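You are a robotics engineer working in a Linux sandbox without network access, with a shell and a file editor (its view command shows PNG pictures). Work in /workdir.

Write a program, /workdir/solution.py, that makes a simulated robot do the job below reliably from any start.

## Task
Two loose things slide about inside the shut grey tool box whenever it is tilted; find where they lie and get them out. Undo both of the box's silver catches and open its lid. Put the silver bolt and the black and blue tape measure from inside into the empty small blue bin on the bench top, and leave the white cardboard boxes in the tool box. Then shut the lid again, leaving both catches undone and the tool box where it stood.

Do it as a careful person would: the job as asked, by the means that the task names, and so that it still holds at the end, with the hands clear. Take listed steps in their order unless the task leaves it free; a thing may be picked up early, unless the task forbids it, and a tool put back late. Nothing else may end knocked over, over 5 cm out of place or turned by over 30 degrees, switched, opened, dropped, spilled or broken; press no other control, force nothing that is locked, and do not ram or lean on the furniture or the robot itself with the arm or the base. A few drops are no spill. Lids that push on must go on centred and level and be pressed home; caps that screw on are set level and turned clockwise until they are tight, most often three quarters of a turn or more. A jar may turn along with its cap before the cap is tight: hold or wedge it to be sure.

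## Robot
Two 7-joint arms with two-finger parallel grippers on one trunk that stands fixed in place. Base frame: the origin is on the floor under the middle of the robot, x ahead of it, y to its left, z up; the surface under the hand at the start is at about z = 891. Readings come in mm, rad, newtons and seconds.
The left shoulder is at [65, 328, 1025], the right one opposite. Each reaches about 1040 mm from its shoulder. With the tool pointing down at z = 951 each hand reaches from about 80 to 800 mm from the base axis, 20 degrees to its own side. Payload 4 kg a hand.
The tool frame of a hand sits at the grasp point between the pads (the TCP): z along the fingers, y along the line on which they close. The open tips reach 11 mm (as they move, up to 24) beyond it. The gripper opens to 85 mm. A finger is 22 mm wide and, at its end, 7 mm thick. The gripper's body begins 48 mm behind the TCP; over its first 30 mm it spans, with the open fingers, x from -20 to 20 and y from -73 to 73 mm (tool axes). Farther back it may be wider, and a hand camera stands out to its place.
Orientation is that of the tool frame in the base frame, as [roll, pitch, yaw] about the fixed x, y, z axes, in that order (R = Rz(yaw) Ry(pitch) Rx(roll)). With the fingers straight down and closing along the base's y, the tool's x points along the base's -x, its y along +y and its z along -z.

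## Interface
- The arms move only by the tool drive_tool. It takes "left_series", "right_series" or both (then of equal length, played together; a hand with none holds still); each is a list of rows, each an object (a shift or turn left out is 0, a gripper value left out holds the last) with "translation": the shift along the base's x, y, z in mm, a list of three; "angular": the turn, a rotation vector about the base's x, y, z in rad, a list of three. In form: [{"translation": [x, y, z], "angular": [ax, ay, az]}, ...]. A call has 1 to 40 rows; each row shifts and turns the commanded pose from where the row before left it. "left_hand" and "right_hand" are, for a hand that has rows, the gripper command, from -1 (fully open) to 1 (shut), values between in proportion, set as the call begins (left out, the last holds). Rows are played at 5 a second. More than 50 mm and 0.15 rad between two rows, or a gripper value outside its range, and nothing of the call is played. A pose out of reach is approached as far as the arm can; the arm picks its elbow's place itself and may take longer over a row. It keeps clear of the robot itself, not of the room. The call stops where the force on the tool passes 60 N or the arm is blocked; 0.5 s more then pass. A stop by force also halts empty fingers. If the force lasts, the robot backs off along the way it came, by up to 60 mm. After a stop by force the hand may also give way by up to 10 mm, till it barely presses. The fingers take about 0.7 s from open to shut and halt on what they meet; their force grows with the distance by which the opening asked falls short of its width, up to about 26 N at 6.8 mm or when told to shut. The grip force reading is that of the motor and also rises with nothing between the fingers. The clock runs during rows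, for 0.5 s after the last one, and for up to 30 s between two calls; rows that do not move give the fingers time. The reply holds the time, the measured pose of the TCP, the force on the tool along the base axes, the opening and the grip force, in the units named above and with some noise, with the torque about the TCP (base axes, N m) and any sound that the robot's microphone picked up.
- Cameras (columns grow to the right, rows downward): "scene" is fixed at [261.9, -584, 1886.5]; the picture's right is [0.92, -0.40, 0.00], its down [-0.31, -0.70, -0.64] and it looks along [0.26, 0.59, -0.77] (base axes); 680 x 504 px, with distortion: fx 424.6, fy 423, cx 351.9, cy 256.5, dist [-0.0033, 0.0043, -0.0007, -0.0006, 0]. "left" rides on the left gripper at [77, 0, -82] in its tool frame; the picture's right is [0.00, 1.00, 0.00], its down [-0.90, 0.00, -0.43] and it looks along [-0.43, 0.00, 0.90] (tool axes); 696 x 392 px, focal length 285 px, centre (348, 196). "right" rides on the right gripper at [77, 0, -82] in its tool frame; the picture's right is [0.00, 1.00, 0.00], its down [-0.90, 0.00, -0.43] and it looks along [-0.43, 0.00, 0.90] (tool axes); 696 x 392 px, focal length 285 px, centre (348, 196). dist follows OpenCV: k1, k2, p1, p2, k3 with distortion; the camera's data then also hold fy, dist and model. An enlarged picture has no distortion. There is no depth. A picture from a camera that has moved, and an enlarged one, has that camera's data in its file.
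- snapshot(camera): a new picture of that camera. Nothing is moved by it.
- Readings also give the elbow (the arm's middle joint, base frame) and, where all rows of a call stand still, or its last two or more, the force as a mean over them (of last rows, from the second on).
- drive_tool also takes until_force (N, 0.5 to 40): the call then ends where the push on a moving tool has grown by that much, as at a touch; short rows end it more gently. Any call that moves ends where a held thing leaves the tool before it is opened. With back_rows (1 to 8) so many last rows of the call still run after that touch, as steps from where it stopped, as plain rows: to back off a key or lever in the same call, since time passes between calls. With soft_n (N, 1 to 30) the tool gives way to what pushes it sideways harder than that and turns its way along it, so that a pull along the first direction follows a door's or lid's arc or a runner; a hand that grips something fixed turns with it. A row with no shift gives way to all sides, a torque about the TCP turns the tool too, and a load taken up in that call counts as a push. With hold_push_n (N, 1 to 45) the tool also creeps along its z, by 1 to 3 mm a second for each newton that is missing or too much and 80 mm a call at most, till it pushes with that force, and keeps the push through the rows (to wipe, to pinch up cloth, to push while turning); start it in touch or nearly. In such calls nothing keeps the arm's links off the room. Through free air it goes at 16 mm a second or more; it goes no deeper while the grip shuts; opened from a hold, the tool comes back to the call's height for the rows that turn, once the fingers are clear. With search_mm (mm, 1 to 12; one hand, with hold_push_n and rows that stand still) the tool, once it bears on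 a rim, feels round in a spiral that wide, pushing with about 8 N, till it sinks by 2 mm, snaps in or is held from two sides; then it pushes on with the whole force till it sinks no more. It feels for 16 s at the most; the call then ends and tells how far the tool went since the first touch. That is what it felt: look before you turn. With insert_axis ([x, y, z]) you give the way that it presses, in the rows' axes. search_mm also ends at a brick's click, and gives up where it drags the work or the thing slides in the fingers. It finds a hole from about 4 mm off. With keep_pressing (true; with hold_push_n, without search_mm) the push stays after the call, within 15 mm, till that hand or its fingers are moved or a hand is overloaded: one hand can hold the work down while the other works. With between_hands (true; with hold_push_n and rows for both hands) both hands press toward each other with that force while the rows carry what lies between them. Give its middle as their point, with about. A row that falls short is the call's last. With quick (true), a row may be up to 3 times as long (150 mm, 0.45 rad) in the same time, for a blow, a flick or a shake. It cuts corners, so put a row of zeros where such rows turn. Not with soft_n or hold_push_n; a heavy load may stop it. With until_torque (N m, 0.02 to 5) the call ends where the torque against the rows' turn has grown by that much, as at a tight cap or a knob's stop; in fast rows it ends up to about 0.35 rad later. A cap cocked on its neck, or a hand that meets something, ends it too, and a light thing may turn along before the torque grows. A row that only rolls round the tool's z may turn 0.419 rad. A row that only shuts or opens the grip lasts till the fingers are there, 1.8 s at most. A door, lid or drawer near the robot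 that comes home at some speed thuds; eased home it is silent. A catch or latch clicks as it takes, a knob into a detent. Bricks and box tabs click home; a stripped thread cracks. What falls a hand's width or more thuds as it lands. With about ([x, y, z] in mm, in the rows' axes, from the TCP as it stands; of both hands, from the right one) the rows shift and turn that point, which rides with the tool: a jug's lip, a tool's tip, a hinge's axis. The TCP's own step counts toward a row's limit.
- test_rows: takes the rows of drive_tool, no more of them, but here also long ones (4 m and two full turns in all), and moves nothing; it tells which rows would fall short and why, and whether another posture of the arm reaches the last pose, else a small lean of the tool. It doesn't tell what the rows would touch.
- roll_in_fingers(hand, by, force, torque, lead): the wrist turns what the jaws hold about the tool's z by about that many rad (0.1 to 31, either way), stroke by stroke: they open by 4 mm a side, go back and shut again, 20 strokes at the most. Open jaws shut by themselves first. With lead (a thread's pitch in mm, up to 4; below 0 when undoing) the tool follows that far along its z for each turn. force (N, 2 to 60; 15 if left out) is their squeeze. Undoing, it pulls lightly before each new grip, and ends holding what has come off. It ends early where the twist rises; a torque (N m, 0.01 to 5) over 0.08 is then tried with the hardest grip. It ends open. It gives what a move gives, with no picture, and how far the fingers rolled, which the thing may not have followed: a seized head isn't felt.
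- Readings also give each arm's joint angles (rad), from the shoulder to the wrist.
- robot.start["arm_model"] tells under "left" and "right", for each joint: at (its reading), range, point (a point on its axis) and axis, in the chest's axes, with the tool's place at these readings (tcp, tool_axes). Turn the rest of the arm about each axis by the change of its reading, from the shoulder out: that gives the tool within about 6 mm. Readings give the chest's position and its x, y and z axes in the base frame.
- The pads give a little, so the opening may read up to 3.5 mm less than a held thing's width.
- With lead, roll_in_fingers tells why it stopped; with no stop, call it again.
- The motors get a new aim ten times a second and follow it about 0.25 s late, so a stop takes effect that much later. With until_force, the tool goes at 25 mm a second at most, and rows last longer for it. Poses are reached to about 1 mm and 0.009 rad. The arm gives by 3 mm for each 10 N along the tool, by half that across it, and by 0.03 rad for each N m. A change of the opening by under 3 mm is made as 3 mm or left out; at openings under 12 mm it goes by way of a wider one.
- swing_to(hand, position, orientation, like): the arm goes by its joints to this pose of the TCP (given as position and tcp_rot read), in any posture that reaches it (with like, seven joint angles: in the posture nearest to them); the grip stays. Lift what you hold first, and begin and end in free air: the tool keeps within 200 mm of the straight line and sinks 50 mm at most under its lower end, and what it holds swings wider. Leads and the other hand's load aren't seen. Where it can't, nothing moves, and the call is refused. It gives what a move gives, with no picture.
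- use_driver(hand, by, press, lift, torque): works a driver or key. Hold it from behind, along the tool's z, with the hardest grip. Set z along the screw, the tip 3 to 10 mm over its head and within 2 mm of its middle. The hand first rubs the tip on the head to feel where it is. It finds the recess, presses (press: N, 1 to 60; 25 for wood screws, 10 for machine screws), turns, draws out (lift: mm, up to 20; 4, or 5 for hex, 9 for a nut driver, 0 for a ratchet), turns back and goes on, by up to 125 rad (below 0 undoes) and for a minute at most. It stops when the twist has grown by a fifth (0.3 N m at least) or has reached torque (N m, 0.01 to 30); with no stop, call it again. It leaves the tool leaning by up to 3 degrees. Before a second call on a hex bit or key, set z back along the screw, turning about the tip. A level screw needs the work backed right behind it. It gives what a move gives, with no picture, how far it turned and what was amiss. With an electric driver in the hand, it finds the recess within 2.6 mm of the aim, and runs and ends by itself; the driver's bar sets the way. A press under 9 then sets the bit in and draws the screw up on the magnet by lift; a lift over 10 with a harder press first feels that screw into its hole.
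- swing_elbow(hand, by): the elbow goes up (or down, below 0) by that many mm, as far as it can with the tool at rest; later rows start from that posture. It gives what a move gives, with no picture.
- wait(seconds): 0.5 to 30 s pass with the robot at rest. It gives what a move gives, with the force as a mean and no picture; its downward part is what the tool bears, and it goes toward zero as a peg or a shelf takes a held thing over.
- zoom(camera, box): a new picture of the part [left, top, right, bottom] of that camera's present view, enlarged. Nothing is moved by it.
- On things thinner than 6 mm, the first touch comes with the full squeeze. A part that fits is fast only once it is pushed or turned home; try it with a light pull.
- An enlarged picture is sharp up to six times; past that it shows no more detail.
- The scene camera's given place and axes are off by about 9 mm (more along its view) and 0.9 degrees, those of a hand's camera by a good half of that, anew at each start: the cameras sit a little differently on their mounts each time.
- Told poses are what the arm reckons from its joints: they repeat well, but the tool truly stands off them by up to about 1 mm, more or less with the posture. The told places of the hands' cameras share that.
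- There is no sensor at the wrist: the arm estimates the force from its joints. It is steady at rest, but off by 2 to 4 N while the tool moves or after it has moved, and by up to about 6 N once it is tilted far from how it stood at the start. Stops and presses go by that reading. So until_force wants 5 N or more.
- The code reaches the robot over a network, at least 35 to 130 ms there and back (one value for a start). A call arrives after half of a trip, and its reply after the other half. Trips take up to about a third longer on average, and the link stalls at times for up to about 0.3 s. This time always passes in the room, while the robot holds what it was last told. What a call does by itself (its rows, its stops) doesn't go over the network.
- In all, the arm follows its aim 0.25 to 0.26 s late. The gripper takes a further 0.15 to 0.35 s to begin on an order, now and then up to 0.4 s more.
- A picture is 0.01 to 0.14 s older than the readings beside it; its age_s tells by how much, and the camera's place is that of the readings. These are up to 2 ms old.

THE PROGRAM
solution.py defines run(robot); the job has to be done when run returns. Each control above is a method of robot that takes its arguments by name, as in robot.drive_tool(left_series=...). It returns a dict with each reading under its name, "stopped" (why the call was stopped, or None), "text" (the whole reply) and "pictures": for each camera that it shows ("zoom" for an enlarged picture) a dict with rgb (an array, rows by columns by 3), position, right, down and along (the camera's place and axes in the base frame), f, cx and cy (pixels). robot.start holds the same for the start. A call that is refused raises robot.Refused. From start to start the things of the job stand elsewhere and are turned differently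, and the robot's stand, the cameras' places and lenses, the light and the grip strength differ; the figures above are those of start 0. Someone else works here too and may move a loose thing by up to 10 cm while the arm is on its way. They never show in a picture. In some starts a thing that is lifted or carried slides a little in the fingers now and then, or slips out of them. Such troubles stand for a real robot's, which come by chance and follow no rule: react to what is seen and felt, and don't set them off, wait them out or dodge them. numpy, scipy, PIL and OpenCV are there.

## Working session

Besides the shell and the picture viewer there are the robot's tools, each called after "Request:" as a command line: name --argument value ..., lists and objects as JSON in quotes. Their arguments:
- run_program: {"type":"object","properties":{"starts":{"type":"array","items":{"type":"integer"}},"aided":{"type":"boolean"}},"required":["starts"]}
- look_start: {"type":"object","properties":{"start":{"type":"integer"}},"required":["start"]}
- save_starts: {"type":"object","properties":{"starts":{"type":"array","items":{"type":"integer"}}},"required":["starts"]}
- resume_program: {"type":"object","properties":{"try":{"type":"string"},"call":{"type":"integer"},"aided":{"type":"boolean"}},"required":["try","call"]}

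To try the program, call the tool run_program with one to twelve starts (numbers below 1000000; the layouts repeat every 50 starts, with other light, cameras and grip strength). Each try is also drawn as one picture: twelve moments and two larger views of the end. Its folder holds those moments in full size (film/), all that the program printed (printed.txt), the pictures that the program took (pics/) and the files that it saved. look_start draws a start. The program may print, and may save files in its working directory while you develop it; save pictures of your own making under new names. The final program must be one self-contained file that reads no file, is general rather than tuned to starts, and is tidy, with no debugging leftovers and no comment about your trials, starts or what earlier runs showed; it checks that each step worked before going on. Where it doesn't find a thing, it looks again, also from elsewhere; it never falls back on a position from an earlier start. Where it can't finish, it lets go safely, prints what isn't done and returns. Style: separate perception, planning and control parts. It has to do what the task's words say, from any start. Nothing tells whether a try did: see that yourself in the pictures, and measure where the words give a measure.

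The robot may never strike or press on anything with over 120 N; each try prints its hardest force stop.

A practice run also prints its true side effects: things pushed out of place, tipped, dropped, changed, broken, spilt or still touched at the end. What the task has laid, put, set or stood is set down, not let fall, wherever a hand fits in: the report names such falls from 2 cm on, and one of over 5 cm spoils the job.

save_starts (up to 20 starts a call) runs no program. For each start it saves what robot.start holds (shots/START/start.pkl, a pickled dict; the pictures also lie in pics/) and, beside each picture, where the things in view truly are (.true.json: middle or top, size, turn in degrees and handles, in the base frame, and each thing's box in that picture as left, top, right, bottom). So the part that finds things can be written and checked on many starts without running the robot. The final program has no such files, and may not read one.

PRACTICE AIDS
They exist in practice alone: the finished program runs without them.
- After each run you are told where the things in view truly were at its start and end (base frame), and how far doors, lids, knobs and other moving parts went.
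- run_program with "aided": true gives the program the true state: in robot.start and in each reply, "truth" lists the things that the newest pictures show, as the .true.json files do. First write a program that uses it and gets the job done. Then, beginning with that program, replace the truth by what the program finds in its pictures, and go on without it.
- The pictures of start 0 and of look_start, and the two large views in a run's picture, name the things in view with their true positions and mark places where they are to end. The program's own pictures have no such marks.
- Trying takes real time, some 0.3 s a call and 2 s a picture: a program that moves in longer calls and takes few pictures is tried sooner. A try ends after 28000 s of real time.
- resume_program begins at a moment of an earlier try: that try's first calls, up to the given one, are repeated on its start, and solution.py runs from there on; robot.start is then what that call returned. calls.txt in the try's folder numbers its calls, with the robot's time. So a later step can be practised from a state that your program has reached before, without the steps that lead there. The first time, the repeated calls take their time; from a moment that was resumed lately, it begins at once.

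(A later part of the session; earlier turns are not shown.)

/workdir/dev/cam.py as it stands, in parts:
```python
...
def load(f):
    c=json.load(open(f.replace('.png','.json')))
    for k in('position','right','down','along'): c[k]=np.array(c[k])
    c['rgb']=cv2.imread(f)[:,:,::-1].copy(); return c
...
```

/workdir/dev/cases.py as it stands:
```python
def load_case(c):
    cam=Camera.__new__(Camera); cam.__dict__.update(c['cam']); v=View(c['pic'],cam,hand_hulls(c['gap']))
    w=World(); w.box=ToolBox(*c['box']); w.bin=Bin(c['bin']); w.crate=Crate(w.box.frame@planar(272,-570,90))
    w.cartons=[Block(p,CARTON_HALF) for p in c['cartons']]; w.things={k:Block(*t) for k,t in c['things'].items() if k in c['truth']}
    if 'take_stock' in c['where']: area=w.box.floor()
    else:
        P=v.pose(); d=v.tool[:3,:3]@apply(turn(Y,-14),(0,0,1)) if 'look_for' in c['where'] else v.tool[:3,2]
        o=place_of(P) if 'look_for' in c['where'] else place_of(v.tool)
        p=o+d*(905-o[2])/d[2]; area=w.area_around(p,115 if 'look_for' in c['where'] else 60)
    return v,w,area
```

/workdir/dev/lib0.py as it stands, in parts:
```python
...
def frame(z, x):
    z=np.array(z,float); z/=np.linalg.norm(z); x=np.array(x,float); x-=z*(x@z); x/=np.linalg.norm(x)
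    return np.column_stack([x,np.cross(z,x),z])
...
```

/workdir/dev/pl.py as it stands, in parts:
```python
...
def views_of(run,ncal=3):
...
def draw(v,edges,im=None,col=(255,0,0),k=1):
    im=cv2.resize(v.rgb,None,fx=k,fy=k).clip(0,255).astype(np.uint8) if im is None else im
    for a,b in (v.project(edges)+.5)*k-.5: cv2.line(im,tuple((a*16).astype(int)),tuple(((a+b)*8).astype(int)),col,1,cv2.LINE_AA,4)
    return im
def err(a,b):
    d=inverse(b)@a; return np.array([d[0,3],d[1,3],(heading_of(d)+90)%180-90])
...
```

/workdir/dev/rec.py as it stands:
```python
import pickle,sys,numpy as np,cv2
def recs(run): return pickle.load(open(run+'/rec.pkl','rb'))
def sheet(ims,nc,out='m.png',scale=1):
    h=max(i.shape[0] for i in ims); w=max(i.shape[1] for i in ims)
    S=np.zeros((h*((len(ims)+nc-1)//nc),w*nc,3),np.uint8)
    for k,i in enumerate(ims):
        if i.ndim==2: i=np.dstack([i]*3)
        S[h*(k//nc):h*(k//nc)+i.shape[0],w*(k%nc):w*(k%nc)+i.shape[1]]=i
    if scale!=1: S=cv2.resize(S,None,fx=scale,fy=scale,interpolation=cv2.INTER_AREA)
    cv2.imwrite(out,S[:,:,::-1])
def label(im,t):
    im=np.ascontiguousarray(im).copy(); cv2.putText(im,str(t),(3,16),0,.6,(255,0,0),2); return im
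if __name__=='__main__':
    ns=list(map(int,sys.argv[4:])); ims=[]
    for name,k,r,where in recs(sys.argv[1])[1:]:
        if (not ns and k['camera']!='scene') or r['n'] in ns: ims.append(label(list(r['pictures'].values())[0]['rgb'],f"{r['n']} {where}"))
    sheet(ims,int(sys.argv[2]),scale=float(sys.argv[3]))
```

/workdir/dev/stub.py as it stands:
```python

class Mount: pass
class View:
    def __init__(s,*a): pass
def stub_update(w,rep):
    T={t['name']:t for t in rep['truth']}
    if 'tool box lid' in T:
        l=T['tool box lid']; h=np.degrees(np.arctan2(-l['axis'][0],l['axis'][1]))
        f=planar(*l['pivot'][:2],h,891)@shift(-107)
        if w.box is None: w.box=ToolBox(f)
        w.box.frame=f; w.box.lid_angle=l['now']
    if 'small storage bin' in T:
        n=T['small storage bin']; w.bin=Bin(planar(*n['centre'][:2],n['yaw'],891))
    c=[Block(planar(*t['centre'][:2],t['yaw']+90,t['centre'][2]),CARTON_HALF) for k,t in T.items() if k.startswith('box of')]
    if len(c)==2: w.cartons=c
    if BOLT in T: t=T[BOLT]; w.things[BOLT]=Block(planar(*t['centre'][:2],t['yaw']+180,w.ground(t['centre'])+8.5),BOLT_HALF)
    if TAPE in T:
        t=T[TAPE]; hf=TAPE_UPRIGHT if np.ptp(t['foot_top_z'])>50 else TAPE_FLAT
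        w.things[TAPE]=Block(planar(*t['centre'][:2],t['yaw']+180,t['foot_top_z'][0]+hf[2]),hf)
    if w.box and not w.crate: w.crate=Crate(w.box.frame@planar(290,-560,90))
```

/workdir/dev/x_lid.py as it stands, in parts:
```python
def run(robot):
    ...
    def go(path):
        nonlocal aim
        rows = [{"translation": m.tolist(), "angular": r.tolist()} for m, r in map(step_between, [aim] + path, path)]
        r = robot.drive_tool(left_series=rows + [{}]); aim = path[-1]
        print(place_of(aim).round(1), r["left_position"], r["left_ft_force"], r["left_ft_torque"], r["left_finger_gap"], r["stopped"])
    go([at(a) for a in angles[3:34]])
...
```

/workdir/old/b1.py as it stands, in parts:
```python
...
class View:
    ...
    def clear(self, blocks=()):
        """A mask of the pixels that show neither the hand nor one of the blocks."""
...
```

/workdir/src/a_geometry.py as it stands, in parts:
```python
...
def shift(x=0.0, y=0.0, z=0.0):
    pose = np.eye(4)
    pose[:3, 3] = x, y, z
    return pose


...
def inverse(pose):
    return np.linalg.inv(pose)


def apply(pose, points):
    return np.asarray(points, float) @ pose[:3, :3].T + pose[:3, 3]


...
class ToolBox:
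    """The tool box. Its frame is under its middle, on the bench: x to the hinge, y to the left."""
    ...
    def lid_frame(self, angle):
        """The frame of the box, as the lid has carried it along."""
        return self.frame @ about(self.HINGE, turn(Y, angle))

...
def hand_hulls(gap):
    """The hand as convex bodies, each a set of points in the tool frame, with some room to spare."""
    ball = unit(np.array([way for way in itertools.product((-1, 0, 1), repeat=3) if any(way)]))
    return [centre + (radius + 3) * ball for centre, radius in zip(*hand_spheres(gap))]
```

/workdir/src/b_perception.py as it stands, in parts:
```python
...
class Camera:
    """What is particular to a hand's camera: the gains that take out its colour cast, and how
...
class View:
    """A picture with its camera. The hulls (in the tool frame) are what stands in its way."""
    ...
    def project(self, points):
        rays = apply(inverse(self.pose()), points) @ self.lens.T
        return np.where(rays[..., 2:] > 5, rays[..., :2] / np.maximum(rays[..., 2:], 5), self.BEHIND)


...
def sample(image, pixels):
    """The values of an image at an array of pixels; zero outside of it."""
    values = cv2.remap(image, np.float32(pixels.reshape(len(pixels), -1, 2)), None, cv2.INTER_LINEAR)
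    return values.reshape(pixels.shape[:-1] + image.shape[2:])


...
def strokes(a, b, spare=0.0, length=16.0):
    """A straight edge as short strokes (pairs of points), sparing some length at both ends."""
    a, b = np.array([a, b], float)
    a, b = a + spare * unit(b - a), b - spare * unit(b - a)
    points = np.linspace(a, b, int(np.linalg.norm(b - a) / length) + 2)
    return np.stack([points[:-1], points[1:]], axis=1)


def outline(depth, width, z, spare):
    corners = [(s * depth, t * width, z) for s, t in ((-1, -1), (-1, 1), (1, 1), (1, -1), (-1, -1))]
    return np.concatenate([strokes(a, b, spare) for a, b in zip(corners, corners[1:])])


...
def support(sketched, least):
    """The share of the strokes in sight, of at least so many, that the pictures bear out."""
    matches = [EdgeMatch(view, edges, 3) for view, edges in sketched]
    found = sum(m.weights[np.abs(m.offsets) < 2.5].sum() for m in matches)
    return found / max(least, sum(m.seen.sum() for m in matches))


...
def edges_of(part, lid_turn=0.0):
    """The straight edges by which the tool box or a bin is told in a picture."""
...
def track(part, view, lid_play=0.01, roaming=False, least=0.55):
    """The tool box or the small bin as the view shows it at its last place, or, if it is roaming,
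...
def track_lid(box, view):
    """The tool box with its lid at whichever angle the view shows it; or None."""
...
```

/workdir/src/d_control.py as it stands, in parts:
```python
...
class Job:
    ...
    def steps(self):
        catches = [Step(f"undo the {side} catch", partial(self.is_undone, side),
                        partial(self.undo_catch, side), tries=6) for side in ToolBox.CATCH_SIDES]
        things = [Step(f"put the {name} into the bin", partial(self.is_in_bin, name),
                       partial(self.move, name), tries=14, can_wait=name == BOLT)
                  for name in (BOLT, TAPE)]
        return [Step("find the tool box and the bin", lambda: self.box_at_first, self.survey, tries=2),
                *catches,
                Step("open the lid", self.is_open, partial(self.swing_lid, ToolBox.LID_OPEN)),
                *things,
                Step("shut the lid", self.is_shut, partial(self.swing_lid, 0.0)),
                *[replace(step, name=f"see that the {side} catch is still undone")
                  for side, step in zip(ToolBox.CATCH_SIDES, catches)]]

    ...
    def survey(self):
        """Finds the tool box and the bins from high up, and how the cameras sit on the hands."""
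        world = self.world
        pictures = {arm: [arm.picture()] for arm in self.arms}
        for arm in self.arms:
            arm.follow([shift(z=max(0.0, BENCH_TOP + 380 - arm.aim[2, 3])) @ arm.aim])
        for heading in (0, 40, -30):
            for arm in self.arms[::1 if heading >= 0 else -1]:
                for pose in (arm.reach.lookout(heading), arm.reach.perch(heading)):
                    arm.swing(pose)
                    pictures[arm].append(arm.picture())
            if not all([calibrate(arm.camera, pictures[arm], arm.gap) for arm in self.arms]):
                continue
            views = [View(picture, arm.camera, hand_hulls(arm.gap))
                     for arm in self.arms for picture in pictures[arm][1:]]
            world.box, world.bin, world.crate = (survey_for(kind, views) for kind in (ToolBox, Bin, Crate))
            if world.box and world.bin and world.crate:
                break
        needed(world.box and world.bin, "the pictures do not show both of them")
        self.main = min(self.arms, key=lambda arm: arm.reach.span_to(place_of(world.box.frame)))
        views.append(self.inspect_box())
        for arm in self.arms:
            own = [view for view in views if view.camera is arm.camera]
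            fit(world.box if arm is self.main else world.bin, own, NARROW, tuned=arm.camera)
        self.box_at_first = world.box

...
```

View /workdir/m.png

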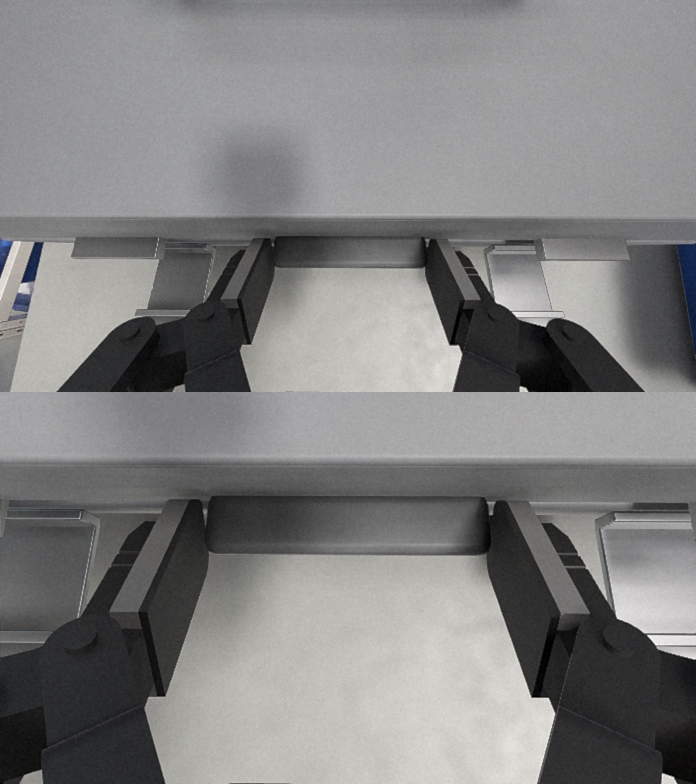

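```bash
cd /workdir && cat dev/track.py dev/t_still.py dev/mk_set.py; ls dev
```

```text
import sys,pickle,numpy as np
for run in sys.argv[1:]:
    print('==',run); last={}
    for name,k,r,where in pickle.load(open(run+'/rec.pkl','rb')):
        for t in r.get('truth',[]):
            n=t['name']
            if n in('bolt','tape measure','small storage bin') or n.startswith('box of'):
                c=np.array(t['centre'])
                if n not in last or np.abs(last[n]-c).max()>4:
                    if not n.startswith('box of') or n in last: print('  ',r.get('n'),n[:5],c.round().astype(int).tolist(),round(t.get('yaw',0)),end=';')
                    last[n]=c
    print()
exec(open('dev/pl.py').read()); exec(open('dev/cases.py').read()); cv2.setNumThreads(1)
LAST=[]
def note(*a): LAST.append(a[1])
def one(c):
    if 'pick_up/look/' not in c['where']: return None
    v,w,area=load_case(c); tcp=apply(v.tool,(0,0,95))
    name=min(c['things'],key=lambda k:np.linalg.norm(place_of(c['things'][k][0])-tcp))
    pose,half=c['things'][name]; out=[]
    for off in (0,25,-25,50,-50):
        w.things[name]=Block(pose@shift(y=off),half); LAST.clear(); r=bool(is_still_there(v,w,name)); out.append((r,max(LAST,default=0)))
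    return c['run'],c['n'],name[:4],out
import multiprocessing as mp
C=sum([pickle.load(open(f,'rb')) for f in ('dev/set.pkl','dev/set19.pkl')],[])
with mp.Pool(2) as P: R=[r for r in P.map(one,C,4) if r]
print(len(R),'true accepted',sum(r[3][0][0] for r in R),'false accepted',sum(o[0] for r in R for o in r[3][1:]))
for r in R:
    if not r[3][0][0] or any(o[0] for o in r[3][1:]): print(r)
exec(open('dev/pl.py').read())
# cases: (run, n, where, picture, gap, camera error, gains, tool, truth list, frames)
out=[]
for run in sorted(sum([glob.glob(f'runs/{p}*') for p in sys.argv[2:]],[])):
    V,cams=views_of(run); seen=[]
    for v in V:
        if not any(s in v.where for s in ('look_for','take_stock','pick_up')) or 'truth' not in v.r: continue
        key=np.r_[place_of(v.pose()),100*v.pose()[:3,0],np.concatenate([place_of(t.pose) for t in v.w.things.values()])]
        if any(len(k)==len(key) and np.abs(k-key).max()<12 for k in seen): continue
        seen.append(key)
        out.append(dict(run=run[5:],n=v.n,where=v.where,pic=v.r['pictures'][v.cam],gap=v.r[v.cam+'_finger_gap'],cam=dict(v.camera.__dict__),
          truth={t['name']:t for t in v.r['truth']},box=(v.w.box.frame,v.w.box.lid_angle),bin=v.w.bin.frame,cartons=[c.pose for c in v.w.cartons],things={k:(t.pose,t.half) for k,t in v.w.things.items()}))
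pickle.dump(out,open(sys.argv[1],'wb')); print(len(out))
bolts.py
build.sh
cam.py
cases.py
dbg.py
e1.py
e2.py
e3.py
e4.py
e5.py
e6.py
ed.py
joint.py
kin.py
lg.sh
lib0.py
links.py
mk_put.py
mk_set.py
mont.py
mounts.pkl
pl.py
rec.py
rect.py
set.pkl
set19.pkl
set22.pkl
setb.pkl
shim.py
show_case.py
siftcal.py
stub.py
sum.py
t_cal.py
t_drop.py
t_edge.py
t_find.py
t_head.py
t_plan.py
t_still.py
t_survey.py
t_tape.py
t_tape_rep.py
tape_res.pkl
tplan.py
track.py
tthings.py
x_drop.py
x_lid.py
x_put.py
x_survey.py
```

```bash
cd /workdir && python3 - <<'EOF'
import glob,re
for run in sorted(glob.glob('runs/023*')+glob.glob('runs/022*')):
    o=[];w=''
    for l in open(run+'/log.txt'):
        if l[0].isdigit(): w=l.split()[1]
        m=re.match(r'track ToolBox (\S+) \[ *(\S+) +(\S+) *\] (\S+) (\S+)',l)
        if m and float(m[1])>.55: o.append((w.split('/')[1][:7]+('*' if 'swing_part' in w else ''),m[2],m[5]))
    print(run[-3:],' '.join(f'{a}:{b}/{c}' for a,b,c in o[6:-2]))
EOF
```

```text
400 is_undo:651.4/0.0 is_open:651.4/0.0 swing_l*:651.1/0.0 swing_l:651./104.9 is_open:651.8/105.0 is_in_b:652.4/105.0 is_in_b:652.6/105.0 is_in_b:653.4/105.0 is_in_b:654./104.9 is_shut:653.2/105.0 swing_l*:653.9/103.8 is_shut:651.7/0.0
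406 is_undo:649.7/0.1 is_open:649.7/0.1 swing_l*:650.2/0.1 swing_l:649.3/105.2 is_open:649.1/105.2 is_in_b:651.3/105.1 is_in_b:652./105.0 is_in_b:651.6/105.0 is_in_b:652.1/104.9 is_shut:651.7/104.8 swing_l*:651.6/104.1 is_shut:649.5/0.1
410 is_undo:601.6/0.0 is_open:601.5/0.1 swing_l*:601.7/0.1 swing_l:601.6/104.8 is_open:602.2/104.8 is_open:603.8/104.8 is_open:605.2/104.8 is_in_b:602.1/104.9 is_in_b:603.9/104.8 is_in_b:605.2/104.8 is_in_b:603.3/104.9 is_in_b:602.3/104.9 is_in_b:605.3/104.9 is_shut:602.4/104.8 is_shut:604.3/104.8 is_shut:605.7/104.9 swing_l*:602./104.8 is_shut:600.8/0.0
411 is_undo:599.9/0.2 is_open:599.9/0.2 swing_l*:599.8/0.2 swing_l:599.5/105.0 is_open:600.9/105.0 is_in_b:602.7/105.0 is_in_b:602.7/105.0 is_in_b:602.9/105.0 is_in_b:602.5/105.0 is_in_b:602.6/105.0 is_in_b:602.7/105.0 is_in_b:602.9/104.9 is_in_b:602.9/104.9 is_in_b:602.6/104.9 is_shut:602.9/104.9 is_shut:603.2/104.9 swing_l*:602.4/103.9 swing_l*:599.2/104.9 is_shut:598.8/0.1
414 is_undo:599.5/0.2 is_open:599.6/0.2 swing_l*:599.9/0.2 swing_l:599.5/105.1 is_open:601.2/105.1 is_open:601.3/105.1 is_open:602.9/105.1 is_in_b:602.6/105.1 is_in_b:603.2/105.1 is_in_b:603./105.1 is_in_b:602.6/105.1 is_in_b:602.7/105.0 is_in_b:602.8/105.0 is_in_b:602.8/105.1 is_in_b:603.4/105.1 is_in_b:603.4/105.0 is_shut:602.9/105.0 is_shut:603.2/105.1 is_shut:603.2/105.1 swing_l*:602.6/103.9 is_shut:600.4/0.2
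415 is_undo:649.7/0.2 is_open:649.7/0.1 swing_l*:649.5/0.1 swing_l:649.4/104.9 is_open:649.4/105.0 is_in_b:651.4/104.9 is_in_b:652.1/104.9 is_in_b:651.9/104.8 is_shut:652.2/104.8 swing_l*:649./105.0 is_shut:647.1/0.1
417 is_undo:550.6/0.2 is_open:550.6/0.2 swing_l*:550.4/0.2 swing_l:550.4/105.1 is_open:552.1/105.0 is_in_b:552.3/105.0 is_in_b:553.1/104.9 is_in_b:553.6/104.8 is_shut:553.6/104.7 swing_l*:553.7/103.9 is_shut:551.9/0.2
418 is_undo:600.7/0.0 is_open:600.8/0.0 swing_l*:600.5/0.0 swing_l:600./105.1 is_open:599.7/105.1 is_open:602.6/105.0 is_in_b:600./105.2 is_in_b:602.6/105.1 is_in_b:602.9/105.1 is_in_b:600.5/105.2 is_in_b:602.9/105.1 is_in_b:603.1/105.1 is_in_b:602.7/105.2 is_in_b:602.6/105.2 is_shut:603.3/105.2 swing_l*:603.2/103.9 swing_l*:599.9/104.9 is_shut:600.3/0.0
422 is_undo:649.8/0.0 is_open:649.8/0.0 swing_l*:649.7/0.0 swing_l:649.8/104.8 is_open:652.1/104.8 is_open:652.1/104.8 is_open:653.1/104.9 is_in_b:652.1/104.9 is_in_b:652.1/104.8 is_in_b:653.1/105.0 is_in_b:652.6/104.9 is_in_b:652.5/104.9 is_in_b:652.5/104.8 is_in_b:652.5/104.8 is_shut:652.9/104.8 is_shut:653./104.8 is_shut:653.1/104.8 swing_l*:653.4/103.7 swing_l*:650./104.9 is_shut:648.4/0.0
423 is_undo:600.3/0.3 is_open:600.4/0.2 swing_l*:600.2/0.2 swing_l:600.7/104.8 is_open:603.4/104.8 is_in_b:603.4/104.7 is_in_b:603.7/104.7 is_shut:603.6/104.6 swing_l*:601.5/104.3 is_shut:600.7/0.2
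506 is_undo:650./0.0 is_open:650./0.0 swing_l*:650.5/0.0 swing_l:650.4/104.8 is_open:650.3/104.8 is_open:652.6/104.8 is_open:653.6/104.9 is_in_b:653.8/104.9 is_in_b:653.4/104.9 is_in_b:653.5/104.9 is_in_b:653.2/104.9 is_in_b:652.3/104.9 is_in_b:653.1/104.9 is_shut:653.1/104.9 is_shut:652.4/104.9 is_shut:654.3/104.9 swing_l*:653.8/103.7 swing_l*:650.5/104.9 is_shut:647.8/0.1
508 is_undo:600.2/0.0 is_open:600.1/0.0 swing_l*:600.9/0.0 swing_l:599.6/105.1 is_open:601.4/105.1 is_open:601.8/105.0 is_open:603./105.2 is_in_b:601.4/105.2 is_in_b:601.9/105.1 is_in_b:603.1/105.2 is_in_b:601.4/105.2 is_in_b:602./105.1 is_in_b:603.1/105.2 is_shut:601.7/105.2 is_shut:601.9/105.1 is_shut:602.1/105.1 swing_l*:603.2/103.7 swing_l*:599.6/105.1 is_shut:597.8/0.1
510 is_undo:599.9/0.2 is_open:599.8/0.3 swing_l*:599.9/0.3 swing_l:599.9/105.0 is_open:601./105.0 is_open:602.4/104.9 is_open:603.5/104.9 is_in_b:602.2/104.9 is_in_b:602.9/104.9 is_in_b:603.2/104.9 is_in_b:602.7/104.9 is_in_b:602.6/104.9 is_in_b:602.7/104.9 is_shut:602.8/104.9 is_shut:602.9/104.9 swing_l*:603.1/103.9 is_shut:600./0.2
519 undo_ca*:599.6/0.2 is_undo:600.2/0.3 is_open:600.1/0.3 swing_l*:600.7/0.3 swing_l:601./105.3 is_open:602.2/105.3 is_open:603.8/105.2 is_open:604.1/105.2 is_in_b:603.8/105.2 is_in_b:603.8/105.2 is_in_b:603.8/105.2 is_in_b:603.7/105.2 is_in_b:603.6/105.2 is_in_b:604.1/105.2 is_shut:604.5/105.1 swing_l*:604.5/103.8 is_shut:601.4/0.2
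524 is_undo:549./0.2 is_open:549.1/0.2 swing_l*:549.3/0.2 swing_l:548.6/105.1 is_open:549.1/105.2 is_in_b:549.1/105.2 is_in_b:550./105.3 is_in_b:551.8/105.2 is_shut:551.9/105.3 swing_l*:552.1/103.9 is_shut:549.4/0.2
528 is_undo:551.7/0.2 is_open:551.6/0.2 swing_l*:550.9/0.2 swing_l:551.6/104.9 is_open:551.4/104.9 is_in_b:551.7/104.9 is_in_b:552.5/104.9 is_shut:554.3/104.9 is_shut:554.8/104.9 swing_l*:555.2/103.7 is_shut:553.7/0.2
533 is_undo:650.1/0.2 is_open:650.2/0.1 swing_l*:650./0.1 swing_l:650.3/104.8 is_open:652.7/104.7 is_in_b:652.7/104.7 is_in_b:652.2/104.7 is_shut:652.7/104.7 swing_l*:653.3/103.6 is_shut:650.8/0.2
539 is_undo:600.5/0.1 is_open:600.4/0.1 swing_l*:600.9/0.1 swing_l:600.4/105.0 is_open:600.2/105.0 is_open:603./104.9 is_open:603.1/104.9 is_in_b:600.6/105.1 is_in_b:603./105.0 is_in_b:603.2/105.0 is_in_b:602.5/105.1 is_in_b:603.2/105.0 is_in_b:603.2/105.0 is_shut:603.3/105.0 is_shut:603.4/104.9 is_shut:603.6/105.0 swing_l*:603.4/103.9 is_shut:600.9/0.2
541 is_undo:601.7/0.1 is_open:601.7/0.2 swing_l*:601.5/0.2 swing_l:601.9/104.5 is_open:604.4/104.5 is_in_b:604.6/104.5 is_in_b:604.4/104.5 is_shut:604.4/104.5 swing_l*:601.4/104.7 is_shut:601.1/0.1
545 is_undo:549.6/0.1 is_open:549.5/0.1 swing_l*:549.6/0.1 swing_l:549.3/105.0 is_open:548.5/105.0 is_open:551.7/104.9 is_open:551.8/104.9 is_in_b:548.6/105.0 is_in_b:551.5/104.9 is_in_b:551.6/104.9 is_in_b:549.8/105.1 is_shut:551.4/105.0 is_shut:551.2/105.0 is_shut:551.2/105.0 swing_l*:549.3/104.8 is_shut:548./0.0
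547 is_undo:599.7/0.5 is_open:599.7/0.5 swing_l*:600.2/0.5 swing_l:599.2/105.2 is_open:600./105.3 is_open:602.8/105.2 is_open:603./105.2 is_in_b:599.9/105.3 is_in_b:600./105.4
548 is_undo:650.8/0.0 is_open:650.7/0.0 swing_l*:650.5/0.0 swing_l:650.2/104.9 is_open:651.9/104.9 is_in_b:652.5/104.8 is_in_b:652.4/104.8 is_in_b:652.6/104.8 is_in_b:651.9/104.8 is_in_b:652.2/104.7 is_in_b:652.4/104.7 is_shut:652.3/104.7 is_shut:652.2/104.7 swing_l*:652.9/103.9 is_shut:650.9/0.1
```

```bash
cd /workdir && cat dev/pl.py dev/ed.py dev/cases.py
```

```text
import sys,pickle,glob,time; sys.path.insert(0,'dev')
from rec import *
import os
for f in ['a_geometry']+[os.path.basename(x)[:-3] for x in sorted(glob.glob('src/b*.py'))]+['c_planning']: exec(compile(open(f'src/{f}.py').read(),f'src/{f}.py','exec'))
_s=open('dev/stub.py').read(); exec(_s[_s.index('def stub_update'):])
np.set_printoptions(precision=2,suppress=True,linewidth=200)
def toolpose(r,h):
    p=shift(*r[h+'_position']); p[:3,:3]=Rotation.from_euler('xyz',r[h+'_tcp_rot']).as_matrix(); return p
note=lambda *a:None
def views_of(run,ncal=3):
    import copy
    R=recs(run); st=R[0][2]; cams={}; out=[]; w=World()
    for c in('left','right'):
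        cams[c]=Camera(st['pictures'][c],toolpose(st,c)); rs=[r for n,k,r,_ in R[1:] if k['camera']==c and r[c+'_finger_gap']>84][:ncal] or [st]
        if not calibrate(cams[c],[r['pictures'][c] for r in rs],rs[-1][c+'_finger_gap']): print('cal?',run,c)
    for name,k,r,where in R:
        if 'truth' in r: stub_update(w,r)
        if name=='start' or k['camera']=='scene': continue
        c=k['camera']
        v=View(r['pictures'][c],cams[c],hand_hulls(r[c+'_finger_gap'])); v.n=r['n']; v.cam=c; v.where=where; v.w=copy.deepcopy(w); v.r=r; out.append(v)
    return out,cams
def draw(v,edges,im=None,col=(255,0,0),k=1):
    im=cv2.resize(v.rgb,None,fx=k,fy=k).clip(0,255).astype(np.uint8) if im is None else im
    for a,b in (v.project(edges)+.5)*k-.5: cv2.line(im,tuple((a*16).astype(int)),tuple(((a+b)*8).astype(int)),col,1,cv2.LINE_AA,4)
    return im
def err(a,b):
    d=inverse(b)@a; return np.array([d[0,3],d[1,3],(heading_of(d)+90)%180-90])
RUNS=sorted(glob.glob('runs/011*'))+['runs/010_start0','runs/010_start20']
def sub(p,old,new):
    s=open(p).read(); assert s.count(old)==1,(p,old,s.count(old)); open(p,'w').write(s.replace(old,new))
a='src/a_geometry.py'; b='src/b_perception.py'; c='src/c_planning.py'; d='src/d_control.py'
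def load_case(c):
    cam=Camera.__new__(Camera); cam.__dict__.update(c['cam']); v=View(c['pic'],cam,hand_hulls(c['gap']))
    w=World(); w.box=ToolBox(*c['box']); w.bin=Bin(c['bin']); w.crate=Crate(w.box.frame@planar(272,-570,90))
    w.cartons=[Block(p,CARTON_HALF) for p in c['cartons']]; w.things={k:Block(*t) for k,t in c['things'].items() if k in c['truth']}
    if 'take_stock' in c['where']: area=w.box.floor()
    else:
        P=v.pose(); d=v.tool[:3,:3]@apply(turn(Y,-14),(0,0,1)) if 'look_for' in c['where'] else v.tool[:3,2]
        o=place_of(P) if 'look_for' in c['where'] else place_of(v.tool)
        p=o+d*(905-o[2])/d[2]; area=w.area_around(p,115 if 'look_for' in c['where'] else 60)
    return v,w,area
```

```bash
cd /workdir && export OMP_NUM_THREADS=1 OPENBLAS_NUM_THREADS=1 && cat > dev/mk_open.py <<'EOF'
exec(open('dev/pl.py').read())
out=[]
for run in sorted(glob.glob('runs/023*')+glob.glob('runs/019*')+glob.glob('runs/022*')):
    V,cams=views_of(run)
    sv=[v for v in V if 'survey' in v.where and v.cam=='left'][1:]
    box=replace(sv[-1].w.box,lid_angle=0.0)
    box,_=fit(box,sv,WIDE); box,_=fit(box,sv,NARROW,tuned=cams['left'])
    v=[v for v in V if 'is_open' in v.where][0]; box=track(box,v,1.0)
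    v=[v for v in V if v.where.startswith('carry_out/swing_lid/look')][0]; first=track_lid(box,v); n0=v.n
    last=[v for v in V if 'swing_lid/swing_part' in v.where][-1].n
    vs=[v for v in V if n0<=v.n<=last and v.cam=='left' and ('inspect_box' in v.where or 'swing_lid' in v.where)]
    vs=vs[:2]+[v for v in vs if 'swing_part' in v.where][:1]
    out.append(dict(run=run[5:],shut=box.frame,first=(first.frame,first.lid_angle),cam=dict(cams['left'].__dict__),views=[(v.r['pictures']['left'],v.r['left_finger_gap']) for v in vs]))
    print(run,err(first.frame,box.frame),first.lid_angle,len(vs))
pickle.dump(out,open('dev/open.pkl','wb'))
EOF
python3 dev/mk_open.py | tail -5
cat > dev/t_open0.py <<'EOF'
exec(open('dev/pl.py').read())
O=pickle.load(open('dev/open.pkl','rb'))
c=[c for c in O if c['run'].endswith('533')][0]
cam=Camera.__new__(Camera); cam.__dict__.update(c['cam'])
box=ToolBox(c['shut'],105.0)
sheet([draw(View(p,cam,hand_hulls(g)),edges_of(box),k=2) for p,g in c['views'][1:]],1)
EOF
python3 dev/t_open0.py
```

```text
runs/023_start539 [-0.08 -1.37 -0.16] 104.99325669196779 3
runs/023_start541 [ 0.05  0.28 -0.03] 104.55707689145186 3
runs/023_start545 [-0.28  0.39 -0.05] 104.95302214230692 3
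runs/023_start547 [-0.46 -1.54 -0.17] 105.10645778332389 0
runs/023_start548 [-0.56 -1.59 -0.06] 104.89868772872785 3
```

View /workdir/m.png

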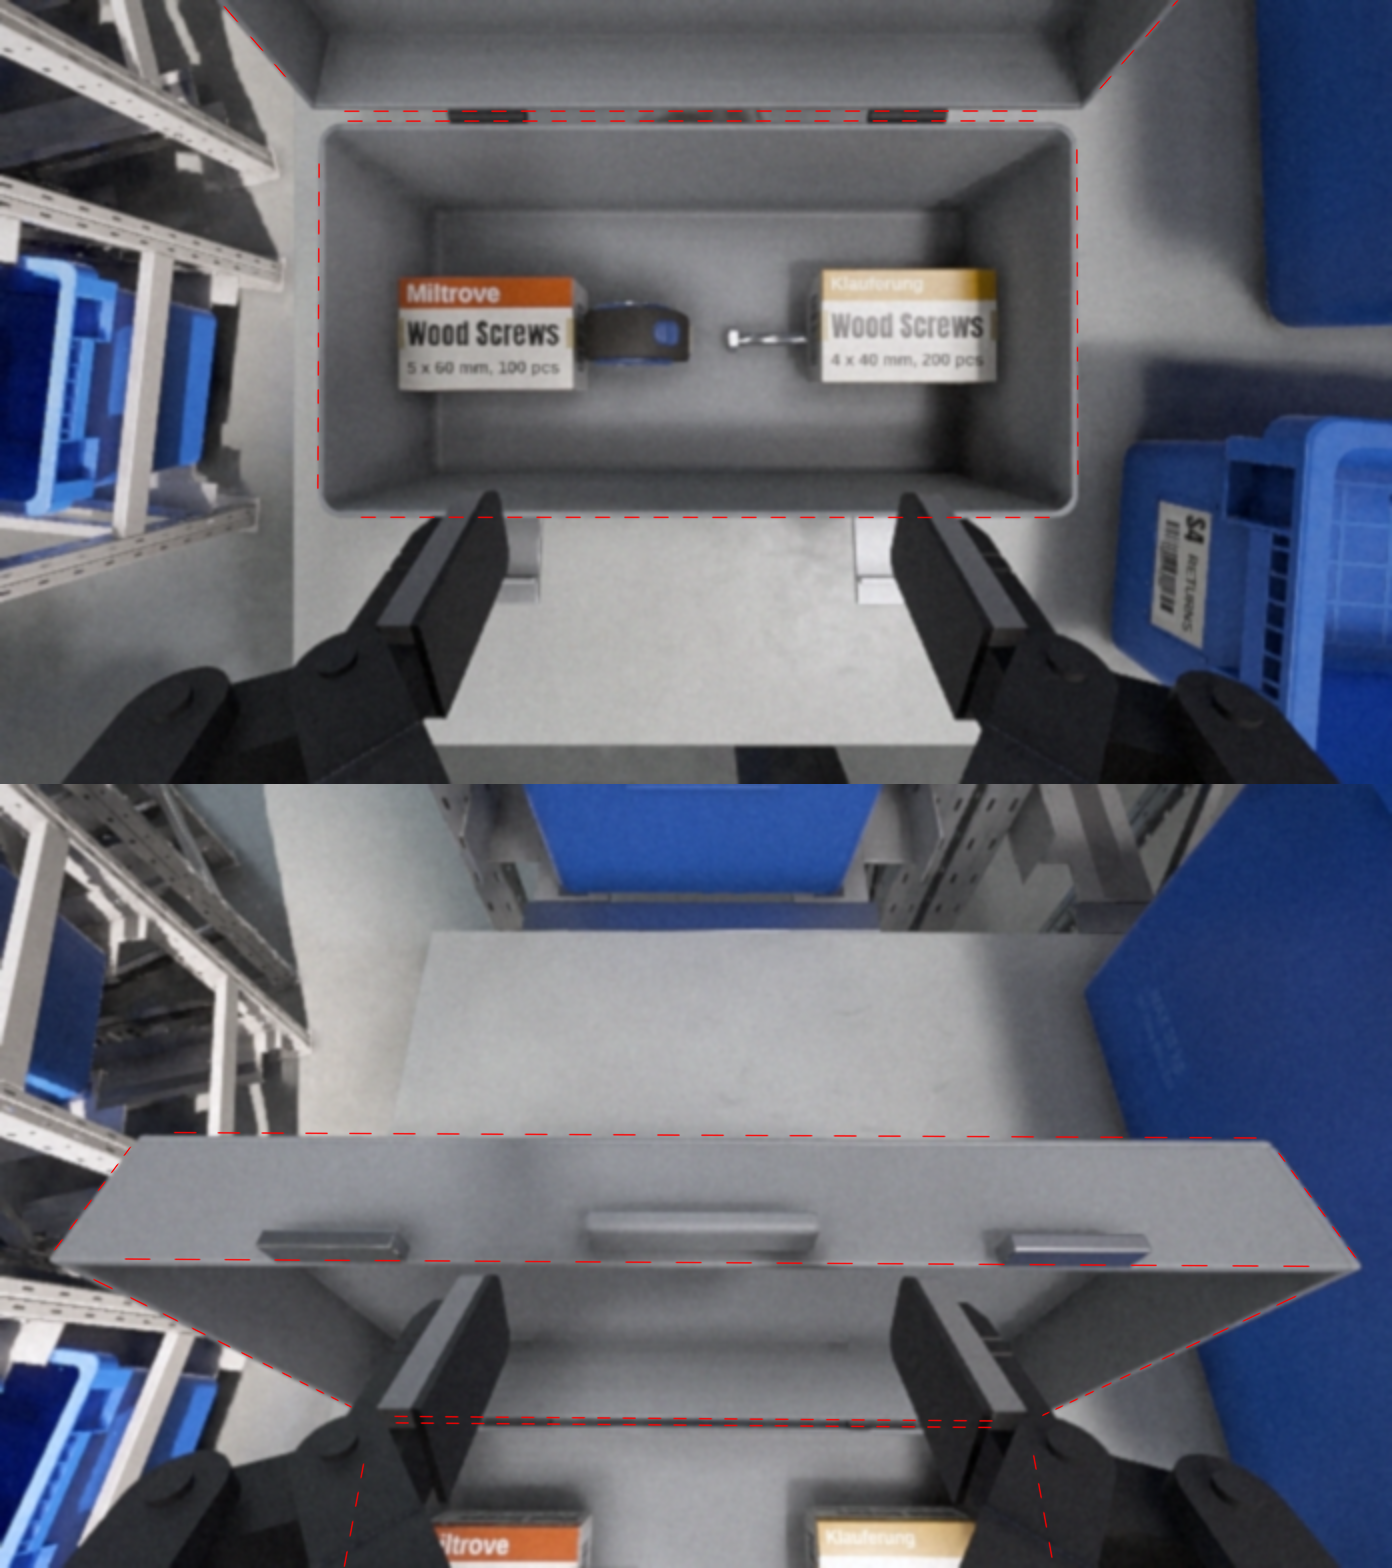

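```bash
cd /workdir && export OMP_NUM_THREADS=1 OPENBLAS_NUM_THREADS=1 && cat > dev/t_open.py <<'EOF'
exec(open('dev/pl.py').read())
O=[c for c in pickle.load(open('dev/open.pkl','rb')) if len(c['views'])==3]
orig=edges_of
def variant(kind):
    def e(part,lid_turn=0.0):
        if kind==0 or not isinstance(part,ToolBox) or part.lid_angle<60: return orig(part,lid_turn)
        depth,width,lf=part.DEPTH-1,part.WIDTH,part.lid_frame(part.lid_angle+lid_turn)
        rim=outline(depth,width-1,part.RIM,15); three=rim[rim[:,0,0]<depth]
        lid=[strokes((-depth,y,part.RIM),(-depth,y,part.TOP),3,8) for y in (-width,width)]
        lid+=[three if kind in(1,2) else rim,strokes((-depth,-width,part.TOP),(-depth,width,part.TOP),4)]
        return np.concatenate([apply(lf,np.concatenate(lid)),apply(part.frame,three if kind in (1,3) else rim)])
    return e
SH=[]
note=lambda *a:SH.append(a[2])
for kind in range(4):
    edges_of=variant(kind); E=[]; SH.clear()
    for c in O:
        cam=Camera.__new__(Camera); cam.__dict__.update(c['cam']); V=[View(p,cam,hand_hulls(g)) for p,g in c['views']]
        ref=ToolBox(c['shut'],105.0); b=track_lid(ref,V[0]); row=[]
        def rec(b):
            row.extend([*err(b.frame,ref.frame),b.lid_angle-105,*(apply(inverse(ref.lid_frame(105))@b.lid_frame(b.lid_angle),b.TAB_GRIP)-b.TAB_GRIP)[[0,2]]])
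        rec(b)
        for _ in range(5): b=track(b,V[1],1.0)
        rec(b); b=track_lid(b,V[2]); rec(b); E.append(row)
    E=np.array(E); print(kind,'share',np.min(SH),np.mean(SH)); print(E.mean(0).reshape(3,-1)); print(E.std(0).reshape(3,-1))
EOF
python3 dev/t_open.py
```

```text
0 share 0.55 0.7895053003533569
[[-0.21 -0.26 -0.09 -0.08  0.05 -0.51]
 [ 1.61  0.75  0.03 -0.1  -0.43  1.16]
 [ 0.63  0.12 -0.06 -0.46 -0.21 -1.22]]
[[0.4  0.86 0.09 0.14 0.11 0.64]
 [1.19 1.62 0.29 0.22 0.32 1.1 ]
 [1.49 1.02 0.11 0.45 0.43 0.69]]
1 share 0.6 0.8128846153846153
[[ 0.85  0.01 -0.07 -0.46 -0.27 -1.  ]
 [ 3.6   0.78 -0.09 -0.5  -0.99  1.49]
 [ 1.29  0.05 -0.07 -0.67 -0.41 -1.4 ]]
[[1.05 0.78 0.1  0.25 0.3  0.44]
 [0.58 1.3  0.13 0.25 0.16 1.05]
 [1.06 0.86 0.11 0.27 0.3  0.48]]
2 share 0.55 0.8167886178861788
[[-0.32 -0.28 -0.08 -0.04  0.08 -0.47]
 [-0.74  0.4  -0.01  0.05  0.2  -0.52]
 [-0.39  0.08 -0.07 -0.11  0.09 -0.81]]
[[0.44 0.88 0.09 0.17 0.12 0.67]
 [0.58 1.43 0.12 0.19 0.14 1.05]
 [0.63 0.92 0.11 0.2  0.18 0.65]]
3 share 0.76 0.8787111111111111
[[ 0.02 -0.24 -0.08 -0.16 -0.03 -0.63]
 [ 2.64  0.38  0.06 -0.31 -0.72  1.33]
 [ 0.01  0.09 -0.07 -0.25 -0.03 -0.98]]
[[0.45 0.87 0.09 0.13 0.12 0.61]
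 [0.57 1.34 0.17 0.16 0.15 0.8 ]
 [0.63 0.98 0.12 0.17 0.17 0.63]]
```

```bash
cd /workdir && export OMP_NUM_THREADS=1 OPENBLAS_NUM_THREADS=1 && python3 - <<'EOF'
s=open('dev/t_open.py').read()
s=s[:s.index('SH=[]')]
exec(s)
for kind in (0,2,3):
    edges_of=variant(kind); S=[]; E=[]
    for c in O:
        cam=Camera.__new__(Camera); cam.__dict__.update(c['cam']); V=[View(p,cam,hand_hulls(g)) for p,g in c['views']]
        ref=ToolBox(c['shut'],105.0); b=track_lid(ref,V[0]); row=[support([(V[0],edges_of(b))],15)]
        b=track(b,V[1],1.0); row.append(support([(V[1],edges_of(b))],15))
        b=track_lid(b,V[2]); row.append(support([(V[2],edges_of(b))],15)); S.append(row)
        row=[]
        for dx in (-6,-3,3,6):
            b=replace(ref,frame=ref.frame@shift(dx))
            for _ in range(3): b=track(b,V[1],1.0)
            b=track_lid(b,V[2]); row.append(err(b.frame,ref.frame)[0])
        E.append(row)
    print(kind,np.sort(S,0)[:3].T,np.mean(S,0),np.mean(E,0),np.std(E,0))
EOF
```

```text
0 [[0.9  0.91 0.91]
 [0.61 0.63 0.69]
 [0.9  0.91 0.92]] [0.96 0.78 0.95] [-0.31 -0.08  0.83  1.09] [0.81 0.97 1.64 1.7 ]
2 [[0.89 0.9  0.91]
 [0.55 0.6  0.65]
 [0.87 0.9  0.9 ]] [0.95 0.8  0.94] [-0.32 -0.31  2.94  3.16] [0.78 0.77 0.66 0.5 ]
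3 [[0.9  0.9  0.91]
 [0.77 0.77 0.78]
 [0.89 0.91 0.92]] [0.96 0.87 0.96] [-1.99 -0.71  0.01  0.01] [1.94 1.45 0.63 0.63]
```

```bash
cd /workdir && export OMP_NUM_THREADS=1 OPENBLAS_NUM_THREADS=1 && python3 - <<'EOF'
s=open('dev/t_open.py').read()
exec(s[:s.index('SH=[]')])
import matplotlib; matplotlib.use('Agg'); import matplotlib.pyplot as plt
fig,ax=plt.subplots(3,6,figsize=(16,7))
ts=np.arange(-9,9.1,.25)
for c in O:
    cam=Camera.__new__(Camera); cam.__dict__.update(c['cam']); V=[View(p,cam,hand_hulls(g)) for p,g in c['views']]
    b=ToolBox(c['first'][0],105.0); L=b.lid_frame(105)
    G={'box rear x':(b.frame,lambda t:((104+t,-180,124),(104+t,180,124))),
       'box front -x':(b.frame,lambda t:((-104-t,-70,124),(-104-t,70,124))),
       'box side y':(b.frame,lambda t:((-80,199+t,124),(80,199+t,124))),
       'box side -y':(b.frame,lambda t:((-80,-199-t,124),(80,-199-t,124))),
       'lid rear z':(L,lambda t:((104,-180,124+t),(104,180,124+t))),
       'lid side y':(L,lambda t:((20,199+t,124),(90,199+t,124)))}
    for i,v in enumerate(V):
        for j,(n,(F,f)) in enumerate(G.items()):
            P=np.array([np.linspace(*f(t),120) for t in ts]); px=v.project(apply(F,P)); ok=sample(v.free,px).min(0)>.99
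            if ok.sum()>5: ax[i,j].plot(ts,sample(v.tones,px).mean(2)[:,ok].mean(1),lw=.6)
            ax[i,j].set_title(n); ax[i,j].grid(True)
plt.tight_layout(); plt.savefig('m.png',dpi=80)
EOF
```

```text
Traceback (most recent call last):
  File "<stdin>", line 3, in <module>
ModuleNotFoundError: No module named 'matplotlib'
```

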